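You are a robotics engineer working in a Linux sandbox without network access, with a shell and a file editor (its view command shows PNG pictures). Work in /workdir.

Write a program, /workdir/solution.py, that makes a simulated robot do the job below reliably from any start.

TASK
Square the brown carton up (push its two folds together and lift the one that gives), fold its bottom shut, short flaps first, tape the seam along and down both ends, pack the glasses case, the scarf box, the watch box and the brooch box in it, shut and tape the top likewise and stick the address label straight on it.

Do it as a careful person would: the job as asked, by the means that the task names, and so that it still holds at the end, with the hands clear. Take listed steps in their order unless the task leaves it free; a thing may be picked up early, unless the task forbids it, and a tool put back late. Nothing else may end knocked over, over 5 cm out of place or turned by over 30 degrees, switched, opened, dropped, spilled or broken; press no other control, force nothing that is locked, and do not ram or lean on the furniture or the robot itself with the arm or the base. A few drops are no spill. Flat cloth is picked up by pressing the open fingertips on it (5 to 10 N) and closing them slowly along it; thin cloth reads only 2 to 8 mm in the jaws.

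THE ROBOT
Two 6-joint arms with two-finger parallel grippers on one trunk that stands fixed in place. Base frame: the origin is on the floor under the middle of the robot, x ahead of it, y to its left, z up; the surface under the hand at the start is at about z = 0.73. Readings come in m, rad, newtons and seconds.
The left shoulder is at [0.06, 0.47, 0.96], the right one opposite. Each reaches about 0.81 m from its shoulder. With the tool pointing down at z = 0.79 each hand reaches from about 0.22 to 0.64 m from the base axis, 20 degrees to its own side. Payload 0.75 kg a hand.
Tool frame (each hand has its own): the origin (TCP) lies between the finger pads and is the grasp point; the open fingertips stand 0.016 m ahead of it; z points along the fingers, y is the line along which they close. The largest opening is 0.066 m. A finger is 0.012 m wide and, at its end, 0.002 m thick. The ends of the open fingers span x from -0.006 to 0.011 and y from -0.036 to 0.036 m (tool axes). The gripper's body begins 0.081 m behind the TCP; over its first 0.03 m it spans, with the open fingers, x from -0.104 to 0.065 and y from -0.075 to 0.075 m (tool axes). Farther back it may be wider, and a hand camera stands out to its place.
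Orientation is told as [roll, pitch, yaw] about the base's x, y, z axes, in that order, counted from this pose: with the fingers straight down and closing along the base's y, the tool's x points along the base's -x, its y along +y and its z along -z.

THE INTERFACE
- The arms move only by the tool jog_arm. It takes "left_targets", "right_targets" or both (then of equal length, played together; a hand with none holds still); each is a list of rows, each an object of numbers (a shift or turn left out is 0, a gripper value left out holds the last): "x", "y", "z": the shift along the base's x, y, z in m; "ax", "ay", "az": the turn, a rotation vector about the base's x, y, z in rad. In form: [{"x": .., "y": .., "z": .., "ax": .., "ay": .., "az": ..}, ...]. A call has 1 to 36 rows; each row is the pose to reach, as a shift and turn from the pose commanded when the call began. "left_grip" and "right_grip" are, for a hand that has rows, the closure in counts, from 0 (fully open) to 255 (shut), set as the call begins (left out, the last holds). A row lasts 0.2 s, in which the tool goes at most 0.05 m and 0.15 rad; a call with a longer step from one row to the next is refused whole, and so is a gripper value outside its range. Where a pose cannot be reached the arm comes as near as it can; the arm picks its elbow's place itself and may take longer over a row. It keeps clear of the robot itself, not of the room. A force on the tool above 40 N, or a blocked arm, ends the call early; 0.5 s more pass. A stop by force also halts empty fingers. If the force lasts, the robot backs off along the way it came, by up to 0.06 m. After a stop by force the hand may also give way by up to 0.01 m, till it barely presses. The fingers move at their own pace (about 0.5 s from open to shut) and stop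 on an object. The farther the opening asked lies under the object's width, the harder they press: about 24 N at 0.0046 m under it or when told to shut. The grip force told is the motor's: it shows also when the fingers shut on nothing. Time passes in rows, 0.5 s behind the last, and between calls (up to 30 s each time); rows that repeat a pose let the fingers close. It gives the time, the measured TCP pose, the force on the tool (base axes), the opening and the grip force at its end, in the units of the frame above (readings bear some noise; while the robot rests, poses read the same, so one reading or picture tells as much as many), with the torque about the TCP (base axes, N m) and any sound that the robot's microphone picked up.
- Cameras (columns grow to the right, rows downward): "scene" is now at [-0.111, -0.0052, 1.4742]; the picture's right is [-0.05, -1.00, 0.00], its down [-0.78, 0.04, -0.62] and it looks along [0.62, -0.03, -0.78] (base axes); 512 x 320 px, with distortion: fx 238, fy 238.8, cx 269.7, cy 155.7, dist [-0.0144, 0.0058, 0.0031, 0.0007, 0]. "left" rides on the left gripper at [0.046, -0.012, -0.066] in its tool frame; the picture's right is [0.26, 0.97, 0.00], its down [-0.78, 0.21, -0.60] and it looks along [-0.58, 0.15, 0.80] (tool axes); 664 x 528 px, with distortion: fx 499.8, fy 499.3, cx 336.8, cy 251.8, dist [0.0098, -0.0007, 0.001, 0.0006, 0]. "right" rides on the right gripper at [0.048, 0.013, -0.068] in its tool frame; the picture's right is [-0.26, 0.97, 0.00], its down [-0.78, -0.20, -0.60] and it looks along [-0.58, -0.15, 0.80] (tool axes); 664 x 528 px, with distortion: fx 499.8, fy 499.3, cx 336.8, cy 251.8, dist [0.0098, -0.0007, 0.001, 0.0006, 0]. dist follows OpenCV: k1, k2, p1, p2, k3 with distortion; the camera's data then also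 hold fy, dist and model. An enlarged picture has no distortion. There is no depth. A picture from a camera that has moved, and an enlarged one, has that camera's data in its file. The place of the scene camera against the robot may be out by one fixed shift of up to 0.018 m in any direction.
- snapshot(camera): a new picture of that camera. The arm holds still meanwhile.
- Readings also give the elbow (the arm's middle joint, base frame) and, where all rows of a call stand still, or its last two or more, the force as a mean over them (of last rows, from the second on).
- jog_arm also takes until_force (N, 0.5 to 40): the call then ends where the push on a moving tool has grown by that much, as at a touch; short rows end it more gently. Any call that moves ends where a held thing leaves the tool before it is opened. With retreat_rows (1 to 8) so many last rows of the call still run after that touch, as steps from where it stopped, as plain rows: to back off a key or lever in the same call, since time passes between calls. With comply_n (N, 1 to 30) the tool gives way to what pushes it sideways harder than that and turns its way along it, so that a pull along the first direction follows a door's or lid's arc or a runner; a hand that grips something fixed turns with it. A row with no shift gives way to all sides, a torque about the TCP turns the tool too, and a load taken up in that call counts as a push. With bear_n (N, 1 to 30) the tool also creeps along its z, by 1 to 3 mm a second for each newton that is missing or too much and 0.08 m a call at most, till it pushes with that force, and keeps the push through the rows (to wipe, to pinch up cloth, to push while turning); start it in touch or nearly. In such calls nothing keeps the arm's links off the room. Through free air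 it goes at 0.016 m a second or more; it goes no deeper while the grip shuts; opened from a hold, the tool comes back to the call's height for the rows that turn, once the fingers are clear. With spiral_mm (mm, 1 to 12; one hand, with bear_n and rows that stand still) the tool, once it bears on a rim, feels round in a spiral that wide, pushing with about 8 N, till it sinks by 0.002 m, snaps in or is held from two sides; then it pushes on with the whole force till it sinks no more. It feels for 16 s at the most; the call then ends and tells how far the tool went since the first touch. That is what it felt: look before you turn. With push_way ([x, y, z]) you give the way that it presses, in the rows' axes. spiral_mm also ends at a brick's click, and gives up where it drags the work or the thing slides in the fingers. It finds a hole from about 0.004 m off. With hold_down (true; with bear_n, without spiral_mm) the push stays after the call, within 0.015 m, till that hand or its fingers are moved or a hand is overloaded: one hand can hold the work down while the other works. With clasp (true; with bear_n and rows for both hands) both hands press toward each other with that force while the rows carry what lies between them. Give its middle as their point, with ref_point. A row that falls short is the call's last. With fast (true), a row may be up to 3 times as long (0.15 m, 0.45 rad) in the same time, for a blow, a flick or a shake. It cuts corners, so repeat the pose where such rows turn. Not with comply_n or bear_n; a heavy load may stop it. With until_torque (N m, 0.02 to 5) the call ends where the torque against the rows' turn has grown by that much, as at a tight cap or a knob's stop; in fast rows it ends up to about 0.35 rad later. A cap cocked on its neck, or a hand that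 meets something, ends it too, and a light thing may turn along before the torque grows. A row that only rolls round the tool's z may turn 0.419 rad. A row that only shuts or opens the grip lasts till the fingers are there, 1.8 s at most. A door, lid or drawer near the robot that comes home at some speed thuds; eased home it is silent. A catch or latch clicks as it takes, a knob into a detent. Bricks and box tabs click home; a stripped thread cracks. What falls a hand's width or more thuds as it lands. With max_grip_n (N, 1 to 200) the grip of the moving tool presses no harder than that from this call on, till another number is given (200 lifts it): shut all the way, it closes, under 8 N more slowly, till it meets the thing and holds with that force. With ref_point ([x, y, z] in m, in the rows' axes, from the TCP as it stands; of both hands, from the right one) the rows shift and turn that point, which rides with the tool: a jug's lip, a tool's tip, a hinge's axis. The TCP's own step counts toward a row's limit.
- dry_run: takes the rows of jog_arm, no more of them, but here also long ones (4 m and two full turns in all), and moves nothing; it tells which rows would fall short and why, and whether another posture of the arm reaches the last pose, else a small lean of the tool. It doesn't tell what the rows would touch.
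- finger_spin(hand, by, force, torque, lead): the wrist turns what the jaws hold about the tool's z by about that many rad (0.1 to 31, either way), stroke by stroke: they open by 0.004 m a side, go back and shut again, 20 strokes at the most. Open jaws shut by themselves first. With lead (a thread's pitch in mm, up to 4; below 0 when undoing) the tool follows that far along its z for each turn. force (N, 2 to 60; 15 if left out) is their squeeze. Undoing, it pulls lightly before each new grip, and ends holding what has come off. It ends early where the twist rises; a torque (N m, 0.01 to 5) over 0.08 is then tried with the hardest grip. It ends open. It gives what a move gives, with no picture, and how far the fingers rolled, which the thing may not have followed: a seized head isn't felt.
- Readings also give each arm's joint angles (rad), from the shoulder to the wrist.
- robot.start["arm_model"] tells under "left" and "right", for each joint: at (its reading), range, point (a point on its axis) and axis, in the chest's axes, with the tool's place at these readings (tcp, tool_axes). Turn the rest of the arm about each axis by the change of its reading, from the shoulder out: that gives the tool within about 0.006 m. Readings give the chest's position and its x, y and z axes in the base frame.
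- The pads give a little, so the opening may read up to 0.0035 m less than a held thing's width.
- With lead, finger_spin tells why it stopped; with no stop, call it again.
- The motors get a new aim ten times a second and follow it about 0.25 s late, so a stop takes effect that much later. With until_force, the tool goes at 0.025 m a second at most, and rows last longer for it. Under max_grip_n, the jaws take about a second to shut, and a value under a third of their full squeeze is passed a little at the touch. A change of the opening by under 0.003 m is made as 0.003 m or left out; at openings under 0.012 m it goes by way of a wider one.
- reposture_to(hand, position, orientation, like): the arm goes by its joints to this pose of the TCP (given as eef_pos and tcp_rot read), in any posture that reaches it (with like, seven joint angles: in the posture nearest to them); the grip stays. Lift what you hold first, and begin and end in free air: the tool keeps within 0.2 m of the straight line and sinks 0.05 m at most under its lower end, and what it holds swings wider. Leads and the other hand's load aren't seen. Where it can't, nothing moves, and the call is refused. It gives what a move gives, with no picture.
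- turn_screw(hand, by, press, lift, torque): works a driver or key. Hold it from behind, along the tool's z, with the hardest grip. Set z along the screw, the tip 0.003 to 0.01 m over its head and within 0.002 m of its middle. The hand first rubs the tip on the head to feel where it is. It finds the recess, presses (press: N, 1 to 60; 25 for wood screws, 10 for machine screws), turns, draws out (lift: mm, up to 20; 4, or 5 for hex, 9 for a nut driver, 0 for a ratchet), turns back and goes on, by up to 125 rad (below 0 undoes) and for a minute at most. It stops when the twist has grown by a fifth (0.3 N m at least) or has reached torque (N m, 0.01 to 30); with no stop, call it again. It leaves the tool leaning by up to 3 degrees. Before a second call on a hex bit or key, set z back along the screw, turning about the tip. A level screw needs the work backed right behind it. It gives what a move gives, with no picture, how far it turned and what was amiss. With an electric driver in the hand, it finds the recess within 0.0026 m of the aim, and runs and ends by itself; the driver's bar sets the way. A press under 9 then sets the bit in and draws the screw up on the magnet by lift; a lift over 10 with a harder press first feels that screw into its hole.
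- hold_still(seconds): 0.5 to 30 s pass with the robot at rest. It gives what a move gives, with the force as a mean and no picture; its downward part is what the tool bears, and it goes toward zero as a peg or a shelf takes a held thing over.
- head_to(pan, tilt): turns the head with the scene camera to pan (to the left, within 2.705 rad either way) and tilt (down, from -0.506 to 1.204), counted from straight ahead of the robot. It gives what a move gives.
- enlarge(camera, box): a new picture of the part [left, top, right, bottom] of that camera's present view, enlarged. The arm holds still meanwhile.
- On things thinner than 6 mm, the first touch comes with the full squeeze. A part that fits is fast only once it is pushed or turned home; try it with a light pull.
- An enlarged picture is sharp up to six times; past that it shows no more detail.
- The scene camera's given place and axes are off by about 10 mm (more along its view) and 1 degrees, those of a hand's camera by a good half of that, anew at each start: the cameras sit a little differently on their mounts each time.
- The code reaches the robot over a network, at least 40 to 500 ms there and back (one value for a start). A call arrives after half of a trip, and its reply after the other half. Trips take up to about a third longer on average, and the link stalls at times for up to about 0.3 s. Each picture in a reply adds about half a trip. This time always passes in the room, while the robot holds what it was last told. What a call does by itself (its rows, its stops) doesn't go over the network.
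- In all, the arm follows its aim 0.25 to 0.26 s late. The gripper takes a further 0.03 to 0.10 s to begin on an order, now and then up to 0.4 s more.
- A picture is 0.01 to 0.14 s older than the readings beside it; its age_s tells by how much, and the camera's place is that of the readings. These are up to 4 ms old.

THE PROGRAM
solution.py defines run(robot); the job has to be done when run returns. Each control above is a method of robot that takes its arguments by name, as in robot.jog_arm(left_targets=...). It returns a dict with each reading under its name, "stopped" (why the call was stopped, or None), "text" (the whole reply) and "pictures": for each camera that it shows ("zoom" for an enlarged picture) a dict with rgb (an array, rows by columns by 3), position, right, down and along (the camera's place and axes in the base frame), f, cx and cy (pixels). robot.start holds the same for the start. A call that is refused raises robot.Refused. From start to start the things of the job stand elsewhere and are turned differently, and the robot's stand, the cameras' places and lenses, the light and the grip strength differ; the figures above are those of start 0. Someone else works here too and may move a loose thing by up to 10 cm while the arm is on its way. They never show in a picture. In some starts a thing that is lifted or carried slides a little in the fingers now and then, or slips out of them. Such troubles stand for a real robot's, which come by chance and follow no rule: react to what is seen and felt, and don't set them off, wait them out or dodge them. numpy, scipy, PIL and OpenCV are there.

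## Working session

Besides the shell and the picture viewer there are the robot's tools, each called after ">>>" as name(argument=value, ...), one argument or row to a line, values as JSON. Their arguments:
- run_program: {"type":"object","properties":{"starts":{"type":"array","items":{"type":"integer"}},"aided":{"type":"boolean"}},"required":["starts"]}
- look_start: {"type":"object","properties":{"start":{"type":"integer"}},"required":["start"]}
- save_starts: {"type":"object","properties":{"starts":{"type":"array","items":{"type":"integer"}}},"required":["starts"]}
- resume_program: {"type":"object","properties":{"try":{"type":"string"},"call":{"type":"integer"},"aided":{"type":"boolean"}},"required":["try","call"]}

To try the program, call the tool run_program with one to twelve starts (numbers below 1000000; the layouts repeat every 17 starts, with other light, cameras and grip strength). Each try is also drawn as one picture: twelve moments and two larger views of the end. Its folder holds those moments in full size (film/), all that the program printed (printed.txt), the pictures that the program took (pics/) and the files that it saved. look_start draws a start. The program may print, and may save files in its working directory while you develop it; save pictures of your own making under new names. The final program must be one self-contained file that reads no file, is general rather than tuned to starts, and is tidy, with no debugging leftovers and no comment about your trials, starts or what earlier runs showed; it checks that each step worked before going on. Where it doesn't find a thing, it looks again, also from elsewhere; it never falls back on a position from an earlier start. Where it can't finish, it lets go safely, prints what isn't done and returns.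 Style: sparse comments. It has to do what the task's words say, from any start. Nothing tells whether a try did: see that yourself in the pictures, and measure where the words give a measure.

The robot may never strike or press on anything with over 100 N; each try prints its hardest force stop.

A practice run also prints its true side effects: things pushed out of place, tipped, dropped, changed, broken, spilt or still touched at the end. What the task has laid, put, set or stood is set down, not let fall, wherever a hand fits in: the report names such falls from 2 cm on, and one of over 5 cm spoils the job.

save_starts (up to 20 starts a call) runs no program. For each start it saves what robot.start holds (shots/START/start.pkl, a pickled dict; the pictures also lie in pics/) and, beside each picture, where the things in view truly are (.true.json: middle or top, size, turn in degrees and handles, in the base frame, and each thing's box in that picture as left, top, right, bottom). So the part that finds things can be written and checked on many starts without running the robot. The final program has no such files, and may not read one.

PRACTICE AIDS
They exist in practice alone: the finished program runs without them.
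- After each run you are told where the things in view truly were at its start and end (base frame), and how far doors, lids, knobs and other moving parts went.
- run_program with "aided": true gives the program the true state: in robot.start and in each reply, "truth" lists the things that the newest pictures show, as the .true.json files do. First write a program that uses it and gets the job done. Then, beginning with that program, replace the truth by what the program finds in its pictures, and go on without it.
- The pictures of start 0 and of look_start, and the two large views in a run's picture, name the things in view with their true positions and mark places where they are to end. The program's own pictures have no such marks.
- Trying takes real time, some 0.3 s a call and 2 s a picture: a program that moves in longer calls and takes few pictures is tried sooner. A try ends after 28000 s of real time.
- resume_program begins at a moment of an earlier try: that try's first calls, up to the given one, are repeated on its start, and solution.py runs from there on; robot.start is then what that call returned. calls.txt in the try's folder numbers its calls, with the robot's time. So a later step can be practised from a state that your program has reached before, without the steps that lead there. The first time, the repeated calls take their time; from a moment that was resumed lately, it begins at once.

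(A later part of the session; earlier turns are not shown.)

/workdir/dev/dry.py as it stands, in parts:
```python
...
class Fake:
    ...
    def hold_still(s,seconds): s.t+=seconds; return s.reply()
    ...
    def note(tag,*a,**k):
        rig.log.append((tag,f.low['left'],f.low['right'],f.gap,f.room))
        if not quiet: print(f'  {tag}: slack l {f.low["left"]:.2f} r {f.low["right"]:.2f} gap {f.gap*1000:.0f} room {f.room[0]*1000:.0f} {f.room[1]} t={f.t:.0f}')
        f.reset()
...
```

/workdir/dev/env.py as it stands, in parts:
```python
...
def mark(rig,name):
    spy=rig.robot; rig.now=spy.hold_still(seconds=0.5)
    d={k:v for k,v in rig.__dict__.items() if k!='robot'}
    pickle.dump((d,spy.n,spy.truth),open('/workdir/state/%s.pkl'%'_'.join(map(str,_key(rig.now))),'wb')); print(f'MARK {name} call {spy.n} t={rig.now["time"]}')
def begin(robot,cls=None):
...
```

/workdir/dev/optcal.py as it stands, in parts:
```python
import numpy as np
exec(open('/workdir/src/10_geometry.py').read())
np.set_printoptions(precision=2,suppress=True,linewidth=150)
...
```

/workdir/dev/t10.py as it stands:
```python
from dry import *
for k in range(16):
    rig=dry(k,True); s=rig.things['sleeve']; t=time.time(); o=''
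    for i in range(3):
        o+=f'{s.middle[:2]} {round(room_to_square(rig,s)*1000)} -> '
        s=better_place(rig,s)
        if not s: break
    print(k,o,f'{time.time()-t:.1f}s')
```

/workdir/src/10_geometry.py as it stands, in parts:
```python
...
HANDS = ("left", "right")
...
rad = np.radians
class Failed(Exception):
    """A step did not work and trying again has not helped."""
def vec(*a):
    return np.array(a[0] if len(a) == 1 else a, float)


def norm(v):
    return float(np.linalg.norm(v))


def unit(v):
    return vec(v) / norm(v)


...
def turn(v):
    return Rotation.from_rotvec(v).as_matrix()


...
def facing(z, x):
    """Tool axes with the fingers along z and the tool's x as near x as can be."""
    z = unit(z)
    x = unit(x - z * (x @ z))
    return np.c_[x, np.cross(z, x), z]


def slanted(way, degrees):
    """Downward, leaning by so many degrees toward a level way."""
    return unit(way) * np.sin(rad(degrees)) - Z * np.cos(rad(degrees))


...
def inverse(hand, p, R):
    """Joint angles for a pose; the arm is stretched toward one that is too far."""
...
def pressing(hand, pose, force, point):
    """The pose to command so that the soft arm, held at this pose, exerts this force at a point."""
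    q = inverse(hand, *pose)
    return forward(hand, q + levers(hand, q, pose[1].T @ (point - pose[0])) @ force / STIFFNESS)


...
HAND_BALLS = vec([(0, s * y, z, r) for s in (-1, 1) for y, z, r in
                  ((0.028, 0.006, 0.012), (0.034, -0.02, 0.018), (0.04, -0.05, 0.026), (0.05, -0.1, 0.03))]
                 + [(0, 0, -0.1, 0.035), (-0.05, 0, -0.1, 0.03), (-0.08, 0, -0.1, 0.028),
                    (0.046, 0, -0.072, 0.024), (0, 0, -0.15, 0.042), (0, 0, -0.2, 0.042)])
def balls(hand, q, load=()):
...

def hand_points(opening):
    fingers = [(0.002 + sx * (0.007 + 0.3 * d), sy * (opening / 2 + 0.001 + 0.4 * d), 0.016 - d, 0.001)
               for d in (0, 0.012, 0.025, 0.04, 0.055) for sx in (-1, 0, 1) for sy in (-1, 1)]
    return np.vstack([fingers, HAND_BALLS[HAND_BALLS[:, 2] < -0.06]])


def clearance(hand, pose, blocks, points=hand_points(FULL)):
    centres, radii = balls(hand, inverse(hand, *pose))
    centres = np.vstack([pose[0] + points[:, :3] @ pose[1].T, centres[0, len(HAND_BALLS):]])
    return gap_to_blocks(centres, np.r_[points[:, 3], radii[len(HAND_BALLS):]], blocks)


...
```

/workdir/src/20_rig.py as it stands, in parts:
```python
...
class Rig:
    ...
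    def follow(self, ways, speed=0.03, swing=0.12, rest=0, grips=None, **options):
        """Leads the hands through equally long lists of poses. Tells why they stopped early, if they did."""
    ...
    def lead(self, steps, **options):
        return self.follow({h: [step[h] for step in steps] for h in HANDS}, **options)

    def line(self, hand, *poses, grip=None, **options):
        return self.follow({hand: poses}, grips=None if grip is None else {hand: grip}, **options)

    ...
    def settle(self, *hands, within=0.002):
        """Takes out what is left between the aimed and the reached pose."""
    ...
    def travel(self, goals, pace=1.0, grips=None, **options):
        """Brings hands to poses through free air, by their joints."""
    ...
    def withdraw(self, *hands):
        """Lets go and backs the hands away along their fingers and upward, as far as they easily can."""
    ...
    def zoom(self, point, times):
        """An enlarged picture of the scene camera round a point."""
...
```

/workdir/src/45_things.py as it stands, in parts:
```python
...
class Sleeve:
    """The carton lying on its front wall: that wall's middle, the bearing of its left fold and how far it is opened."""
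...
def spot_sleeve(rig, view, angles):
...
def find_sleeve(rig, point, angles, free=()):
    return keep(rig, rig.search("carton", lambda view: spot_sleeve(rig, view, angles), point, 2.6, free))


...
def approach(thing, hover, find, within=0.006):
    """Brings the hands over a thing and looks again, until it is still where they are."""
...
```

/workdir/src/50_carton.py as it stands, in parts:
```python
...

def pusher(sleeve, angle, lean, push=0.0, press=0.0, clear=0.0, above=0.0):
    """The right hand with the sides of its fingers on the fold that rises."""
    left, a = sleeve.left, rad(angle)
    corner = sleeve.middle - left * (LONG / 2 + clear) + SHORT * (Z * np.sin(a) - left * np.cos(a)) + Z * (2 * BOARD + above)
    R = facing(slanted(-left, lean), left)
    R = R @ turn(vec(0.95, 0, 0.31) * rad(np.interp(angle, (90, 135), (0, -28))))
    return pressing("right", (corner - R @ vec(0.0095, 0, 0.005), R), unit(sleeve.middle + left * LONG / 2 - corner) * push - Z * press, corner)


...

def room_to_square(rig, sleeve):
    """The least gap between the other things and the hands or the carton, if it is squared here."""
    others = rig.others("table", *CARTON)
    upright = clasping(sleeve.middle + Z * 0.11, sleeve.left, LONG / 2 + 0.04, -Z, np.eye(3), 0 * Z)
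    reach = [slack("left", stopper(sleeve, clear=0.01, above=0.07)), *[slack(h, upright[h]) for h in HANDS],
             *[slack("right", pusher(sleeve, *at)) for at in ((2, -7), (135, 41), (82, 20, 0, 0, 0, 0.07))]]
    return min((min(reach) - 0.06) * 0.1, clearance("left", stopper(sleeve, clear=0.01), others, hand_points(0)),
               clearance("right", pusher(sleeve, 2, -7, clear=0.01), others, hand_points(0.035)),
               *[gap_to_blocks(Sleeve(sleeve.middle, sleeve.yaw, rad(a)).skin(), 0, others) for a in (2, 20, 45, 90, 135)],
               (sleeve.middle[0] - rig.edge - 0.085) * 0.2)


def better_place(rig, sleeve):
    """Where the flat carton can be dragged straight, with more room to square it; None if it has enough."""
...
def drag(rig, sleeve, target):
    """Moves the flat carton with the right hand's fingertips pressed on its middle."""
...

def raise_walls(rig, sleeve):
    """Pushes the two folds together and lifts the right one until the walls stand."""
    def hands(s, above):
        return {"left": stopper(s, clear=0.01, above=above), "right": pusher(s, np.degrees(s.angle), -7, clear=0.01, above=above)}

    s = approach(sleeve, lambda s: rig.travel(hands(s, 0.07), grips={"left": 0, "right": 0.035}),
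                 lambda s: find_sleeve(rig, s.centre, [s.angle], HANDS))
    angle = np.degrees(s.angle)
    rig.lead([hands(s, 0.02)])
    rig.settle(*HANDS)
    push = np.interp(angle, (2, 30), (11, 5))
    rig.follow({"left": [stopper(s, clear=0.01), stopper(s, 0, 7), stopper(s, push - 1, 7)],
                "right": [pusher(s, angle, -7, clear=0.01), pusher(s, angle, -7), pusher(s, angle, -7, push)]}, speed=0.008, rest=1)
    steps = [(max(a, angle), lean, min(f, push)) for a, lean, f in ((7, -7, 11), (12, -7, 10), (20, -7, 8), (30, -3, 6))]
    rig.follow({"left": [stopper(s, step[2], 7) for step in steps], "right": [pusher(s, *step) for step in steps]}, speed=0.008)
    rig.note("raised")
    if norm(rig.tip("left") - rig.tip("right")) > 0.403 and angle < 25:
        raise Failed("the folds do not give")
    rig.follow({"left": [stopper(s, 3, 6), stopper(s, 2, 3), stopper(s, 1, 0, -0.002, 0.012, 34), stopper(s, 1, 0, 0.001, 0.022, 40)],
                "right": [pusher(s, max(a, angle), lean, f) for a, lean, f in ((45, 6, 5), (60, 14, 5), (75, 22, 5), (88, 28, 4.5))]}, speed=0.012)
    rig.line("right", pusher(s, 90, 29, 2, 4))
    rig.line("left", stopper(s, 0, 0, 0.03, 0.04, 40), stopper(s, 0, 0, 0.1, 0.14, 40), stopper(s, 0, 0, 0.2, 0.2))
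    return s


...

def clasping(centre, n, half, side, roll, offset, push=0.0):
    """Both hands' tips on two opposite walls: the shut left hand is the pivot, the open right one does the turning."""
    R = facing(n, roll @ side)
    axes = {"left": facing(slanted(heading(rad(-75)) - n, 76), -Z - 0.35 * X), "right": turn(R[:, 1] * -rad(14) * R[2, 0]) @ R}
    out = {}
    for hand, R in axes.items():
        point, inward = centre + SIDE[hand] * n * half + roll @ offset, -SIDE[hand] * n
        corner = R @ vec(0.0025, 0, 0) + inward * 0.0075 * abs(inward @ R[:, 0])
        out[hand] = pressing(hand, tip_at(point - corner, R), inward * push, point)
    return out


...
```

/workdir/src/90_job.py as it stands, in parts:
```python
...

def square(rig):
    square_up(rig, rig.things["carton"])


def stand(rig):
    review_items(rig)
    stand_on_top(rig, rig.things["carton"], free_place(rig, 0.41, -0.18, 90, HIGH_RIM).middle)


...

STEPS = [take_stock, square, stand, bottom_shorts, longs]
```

View /workdir/v/a.png

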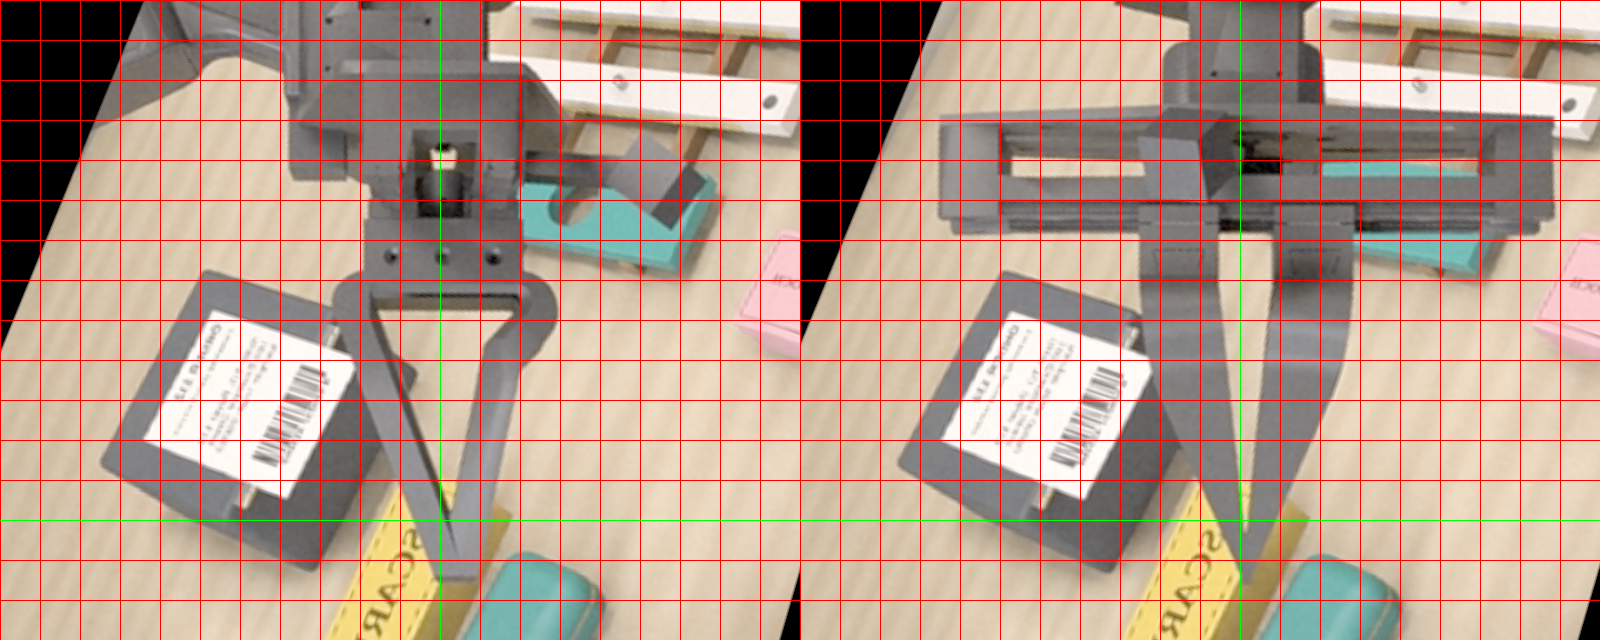

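```bash
cd /workdir && python3 - <<'EOF'
s=open('src/10_geometry.py').read()
old=s[s.index('def hand_points'):s.index('def clearance')]
s=s.replace(old,'''def hand_points(opening):
    """The hand in finer detail than its balls."""
    fingers = [(x, s * (opening / 2 + 0.001 + min(0.46 * d, 0.026)), 0.016 - d, 0.001) for d in (0, 0.012, 0.025, 0.04, 0.055, 0.065)
               for x in (-0.41 * d, 0.004, 0.009 + 0.2 * d + 0.007 * (d > 0.06)) for s in (-1, 1)]
    body = [(x, y, -0.082, 0.01) for x in (-0.012, 0.012) for y in np.linspace(-0.066, 0.066, 5)]
    return np.vstack([fingers, body, (0.054, 0, -0.085, 0.02), (-0.05, 0, -0.11, 0.025), (-0.085, 0, -0.105, 0.024), HAND_BALLS[-2:]])


''')
open('src/10_geometry.py','w').write(s)
s=open('src/50_carton.py').read()
old=s[s.index('def pusher'):s.index('def room_to_square')]
s=s.replace(old,'''def pusher(sleeve, angle, push=0.0, press=0.0, clear=0.0, above=0.0):
    """The right hand with the sides of its fingers on the fold that rises. It leans over the carton as that stands up."""
    left, a = sleeve.left, rad(angle)
    corner = sleeve.middle - left * (LONG / 2 + clear) + SHORT * (Z * np.sin(a) - left * np.cos(a)) + Z * (2 * BOARD + above)
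    R = facing(slanted(-left, np.interp(angle, (20, 45, 85), (-5, 14, 47))), left)
    R = R @ turn(vec(0.98, 0, 0.19) * rad(np.interp(angle, (90, 135), (0, -28))))
    point = vec(0.0095, 0, 0.006) + vec(0.001, 0, -0.005) * min(angle / 60, 1)
    return pressing("right", (corner - R @ point, R), unit(sleeve.middle + left * LONG / 2 - corner) * push - Z * press, corner)


def stopper(sleeve, push=0.0, press=0.0, clear=0.0, above=0.0, tilt=21):
    """The left hand with its tips on the table and their corners against the fold that stays down, as high as its crease."""
    point = sleeve.middle + sleeve.left * (LONG / 2 + clear) + Z * (BOARD + above)
    R = facing(slanted(-sleeve.left, tilt), -sleeve.left)
    return pressing("left", (point - R @ vec(0.009, 0, 0.0155), R), -sleeve.left * push - Z * press, point)


''')
s=s.replace('''for at in ((2, -7), (135, 41), (82, 20, 0, 0, 0, 0.07))]]''','''for at in ((2,), (135,), (82, 0, 0, 0, 0.07))]]''')
s=s.replace('''clearance("left", stopper(sleeve, clear=0.01), others, hand_points(0)),
               clearance("right", pusher(sleeve, 2, -7, clear=0.01), others, hand_points(0.035)),''','''clearance("left", stopper(sleeve, clear=0.008), others, hand_points(0.012)),
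               clearance("right", pusher(sleeve, 2, clear=0.008), others, hand_points(0.03)),''')
old=s[s.index('def raise_walls'):s.index('def clasping')]
s=s.replace(old,'''def raise_walls(rig, sleeve, force):
    """Pushes the two folds together and lifts the right one until the walls stand."""
    def hands(s, above):
        return {"left": stopper(s, clear=0.008, above=above), "right": pusher(s, np.degrees(s.angle), clear=0.008, above=above)}

    s = approach(sleeve, lambda s: rig.travel(hands(s, 0.07), grips={"left": 0.012, "right": 0.03}),
                 lambda s: find_sleeve(rig, s.centre, [s.angle], HANDS))
    angle = np.degrees(s.angle)
    rig.lead([hands(s, 0.012)], speed=0.02)
    rig.settle(*HANDS, within=0.0012)
    rig.lead([hands(s, 0), {"left": stopper(s, 0, 1.5), "right": pusher(s, angle)}], speed=0.008)
    steps = [(max(a, angle), np.interp(max(a, angle), (6, 20, 30), (force, 7, 5.5)) * f)
             for a, f in ((2, 0.5), (4, 0.8), (6, 1), (8, 1), (12, 1), (20, 1), (30, 1))]
    rig.lead([{"left": stopper(s, push, 2 + 0.45 * push), "right": pusher(s, a, push)} for a, push in steps], speed=0.005)
    rig.note("raised")
    if not spot_sleeve(rig, rig.zoom(s.centre, 2.6), [rad(steps[-1][0])]):
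        raise Failed("the folds do not give")
    rig.follow({"left": [stopper(s, 3, 3), stopper(s, 2, 2), stopper(s, 1, 0, 0, 0.008, 27), stopper(s, 1, 0, 0.003, 0.018, 34)],
                "right": [pusher(s, max(a, angle), f, p) for a, f, p in ((45, 5, 0), (60, 5, 1), (73, 4.5, 3), (85, 4, 6))]}, speed=0.012)
    rig.note("up")
    rig.line("left", stopper(s, 0, 0, 0.03, 0.04, 34), stopper(s, 0, 0, 0.1, 0.14, 34), stopper(s, 0, 0, 0.2, 0.2))
    return s


def overbend(rig, sleeve, seconds):
    """Bends the walls past square for a while, so that they spring back to square."""
    rig.line("right", *[pusher(sleeve, a, 3, p) for a, p in ((92, 8), (100, 8), (110, 7), (120, 6), (128, 5), (135, 5))],
             speed=0.012, rest=2, grip=0.012)
    rig.note("overbent")
    rig.robot.hold_still(seconds=seconds)
    rig.line("right", *[pusher(sleeve, a, above=0.016 * min(1, (135 - a) / 25)) for a in (125, 110, 95, 85)],
             pusher(sleeve, 82, clear=0.04, above=0.07), speed=0.02)


def square_up(rig):
    seconds, force, drags = 10, 10, 0
    for _ in range(9):
        sleeve = rig.things["carton"]
        target = sleeve.angle == FLAT and drags < 3 and better_place(rig, sleeve)
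        if sleeve.angle > rad(85 if seconds < 30 else 80):
            return
        try:
            if target:
                drags += 1
                drag(rig, sleeve, target)
            else:
                overbend(rig, raise_walls(rig, sleeve, force), seconds)
                seconds = min(2 * seconds, 30)
        except Failed as trouble:
            print("Squaring again:", trouble)
            rig.withdraw(*HANDS)
            force = min(force + 2, 14)
        find_sleeve(rig, sleeve.centre, (FLAT, rad(15)) if target else (SQUARE, rad(40), rad(15), FLAT), HANDS)
        rig.note("sleeve")
    raise Failed("the carton does not open")


''')
open('src/50_carton.py','w').write(s)
s=open('src/90_job.py').read()
s=s.replace('''def square(rig):
    square_up(rig, rig.things["carton"])


''','').replace('take_stock, square,','take_stock, square_up,')
open('src/90_job.py','w').write(s)
EOF
cat > dev/job.py <<'EOF'
from env import *
import env,traceback
def run(robot,upto=99):
    rig=begin(robot); rig.verbose=0
    for i,step in enumerate(env.STEPS[:upto]):
        if i<getattr(rig,'stage',0): continue
        t=time.process_time()
        try: step(rig)
        except Failed as e:
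            print('FAILED in',step.__name__,e,[f'{f.name}:{f.lineno}' for f in traceback.extract_tb(e.__traceback__)[1:]]); rig.note('failed'); return
        rig.stage=i+1; mark(rig,f'{step.__name__} cpu {time.process_time()-t:.0f}')
EOF
cd dev && python3 t10.py; python3 -c "
from dry import *
s=Sleeve((.48,-.14),np.pi/2,FLAT)
for a in (2,45,60,85,100,120,135): print(a,inverse('right',*pusher(s,a)).round(2))
for a in ((0,0,0,0),(0,0,.003,.018,34),(0,0,.1,.14,34),(0,0,.2,.2)): print(inverse('left',*stopper(s,*a)).round(2))
"
```

```text
0 [ 0.35  -0.173] 4 ->  0.0s
1 [ 0.434 -0.142] 6 ->  0.0s
2 [ 0.448 -0.082] -3 -> [ 0.428 -0.102] 6 ->  3.6s
3 [ 0.481 -0.144] 6 ->  0.0s
4 [ 0.376 -0.094] -5 -> [ 0.406 -0.114] 6 ->  3.9s
5 [ 0.491 -0.143] 6 ->  0.0s
6 [ 0.493 -0.14 ] 6 ->  0.0s
7 [ 0.305 -0.181] -37 -> [ 0.355 -0.131] -4 ->  6.5s
8 [ 0.484 -0.143] -3 -> [ 0.434 -0.173] 11 ->  3.2s
9 [ 0.415 -0.103] -10 -> [ 0.445 -0.083] 1 ->  3.6s
10 [ 0.471 -0.124] -18 -> [ 0.381 -0.134] 6 ->  3.3s
11 [ 0.484 -0.155] 3 ->  0.0s
12 [ 0.532 -0.184] -22 -> [ 0.402 -0.214] 10 ->  3.3s
13 [ 0.482 -0.192] -18 -> [ 0.442 -0.192] -4 ->  6.1s
14 [ 0.442 -0.091] 0 -> [ 0.392 -0.101] 9 ->  3.4s
15 [ 0.483 -0.148] 6 ->  0.0s
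2 [0.03 0.61 1.8  0.13 0.73 1.5 ]
45 [ 0.3   0.43  1.66 -0.26  1.13  1.99]
60 [ 0.45  0.5   1.51 -0.42  1.37  2.16]
85 [ 0.67  0.76  1.1  -0.63  1.82  2.26]
100 [ 0.76  0.81  1.01 -0.67  1.82  2.26]
120 [ 0.87  0.87  0.98 -0.76  1.7   2.3 ]
135 [ 0.94  0.93  0.99 -0.84  1.59  2.36]
[0.77 1.16 0.74 0.31 1.01 2.2 ]
[0.71 1.02 1.03 0.65 0.78 1.88]
[0.56 0.61 1.38 0.64 0.91 1.79]
[0.45 0.42 1.41 0.36 1.17 1.91]
```

```bash
cd /workdir && python3 - <<'EOF'
s=open('src/50_carton.py').read()
s=s.replace('''    steps = [(max(a, angle), np.interp(max(a, angle), (6, 20, 30), (force, 7, 5.5)) * f)
             for a, f in ((2, 0.5), (4, 0.8), (6, 1), (8, 1), (12, 1), (20, 1), (30, 1))]
    rig.lead([{"left": stopper(s, push, 2 + 0.45 * push), "right": pusher(s, a, push)} for a, push in steps], speed=0.005)
    rig.note("raised")
    if not spot_sleeve(rig, rig.zoom(s.centre, 2.6), [rad(steps[-1][0])]):
        raise Failed("the folds do not give")
    rig.follow({"left": [stopper(s, 3, 3), stopper(s, 2, 2), stopper(s, 1, 0, 0, 0.008, 27), stopper(s, 1, 0, 0.003, 0.018, 34)],
                "right": [pusher(s, max(a, angle), f, p) for a, f, p in ((45, 5, 0), (60, 5, 1), (73, 4.5, 3), (85, 4, 6))]}, speed=0.012)
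''','''    steps = [(max(a, angle), np.interp(max(a, angle), (8, 20, 30), (force, 7, 5)) * share)
             for a, share in ((2, 0.5), (4, 0.8), (6, 1), (8, 1), (12, 1), (20, 1), (30, 1), (45, 1))]
    rig.lead([{"left": stopper(s, push, 0.7 * push), "right": pusher(s, a, push)} for a, push in steps], speed=0.006)
    rig.note("raised")
    print("span", norm(rig.tip("left") - rig.tip("right")))
    if norm(rig.tip("left") - rig.tip("right")) > 0.402:
        raise Failed("the folds do not give")
    rig.follow({"left": [stopper(s, 2, 2), stopper(s, 1, 0, 0, 0.008, 27), stopper(s, 1, 0, 0.003, 0.018, 34)],
                "right": [pusher(s, max(a, angle), f, p) for a, f, p in ((60, 5, 1), (73, 4.5, 3), (85, 4, 6))]}, speed=0.012)
''')
open('src/50_carton.py','w').write(s)
EOF
cat > dev/step.py <<'EOF'
import job
def run(robot): job.run(robot,2)
EOF
```

```text
(no output)
```

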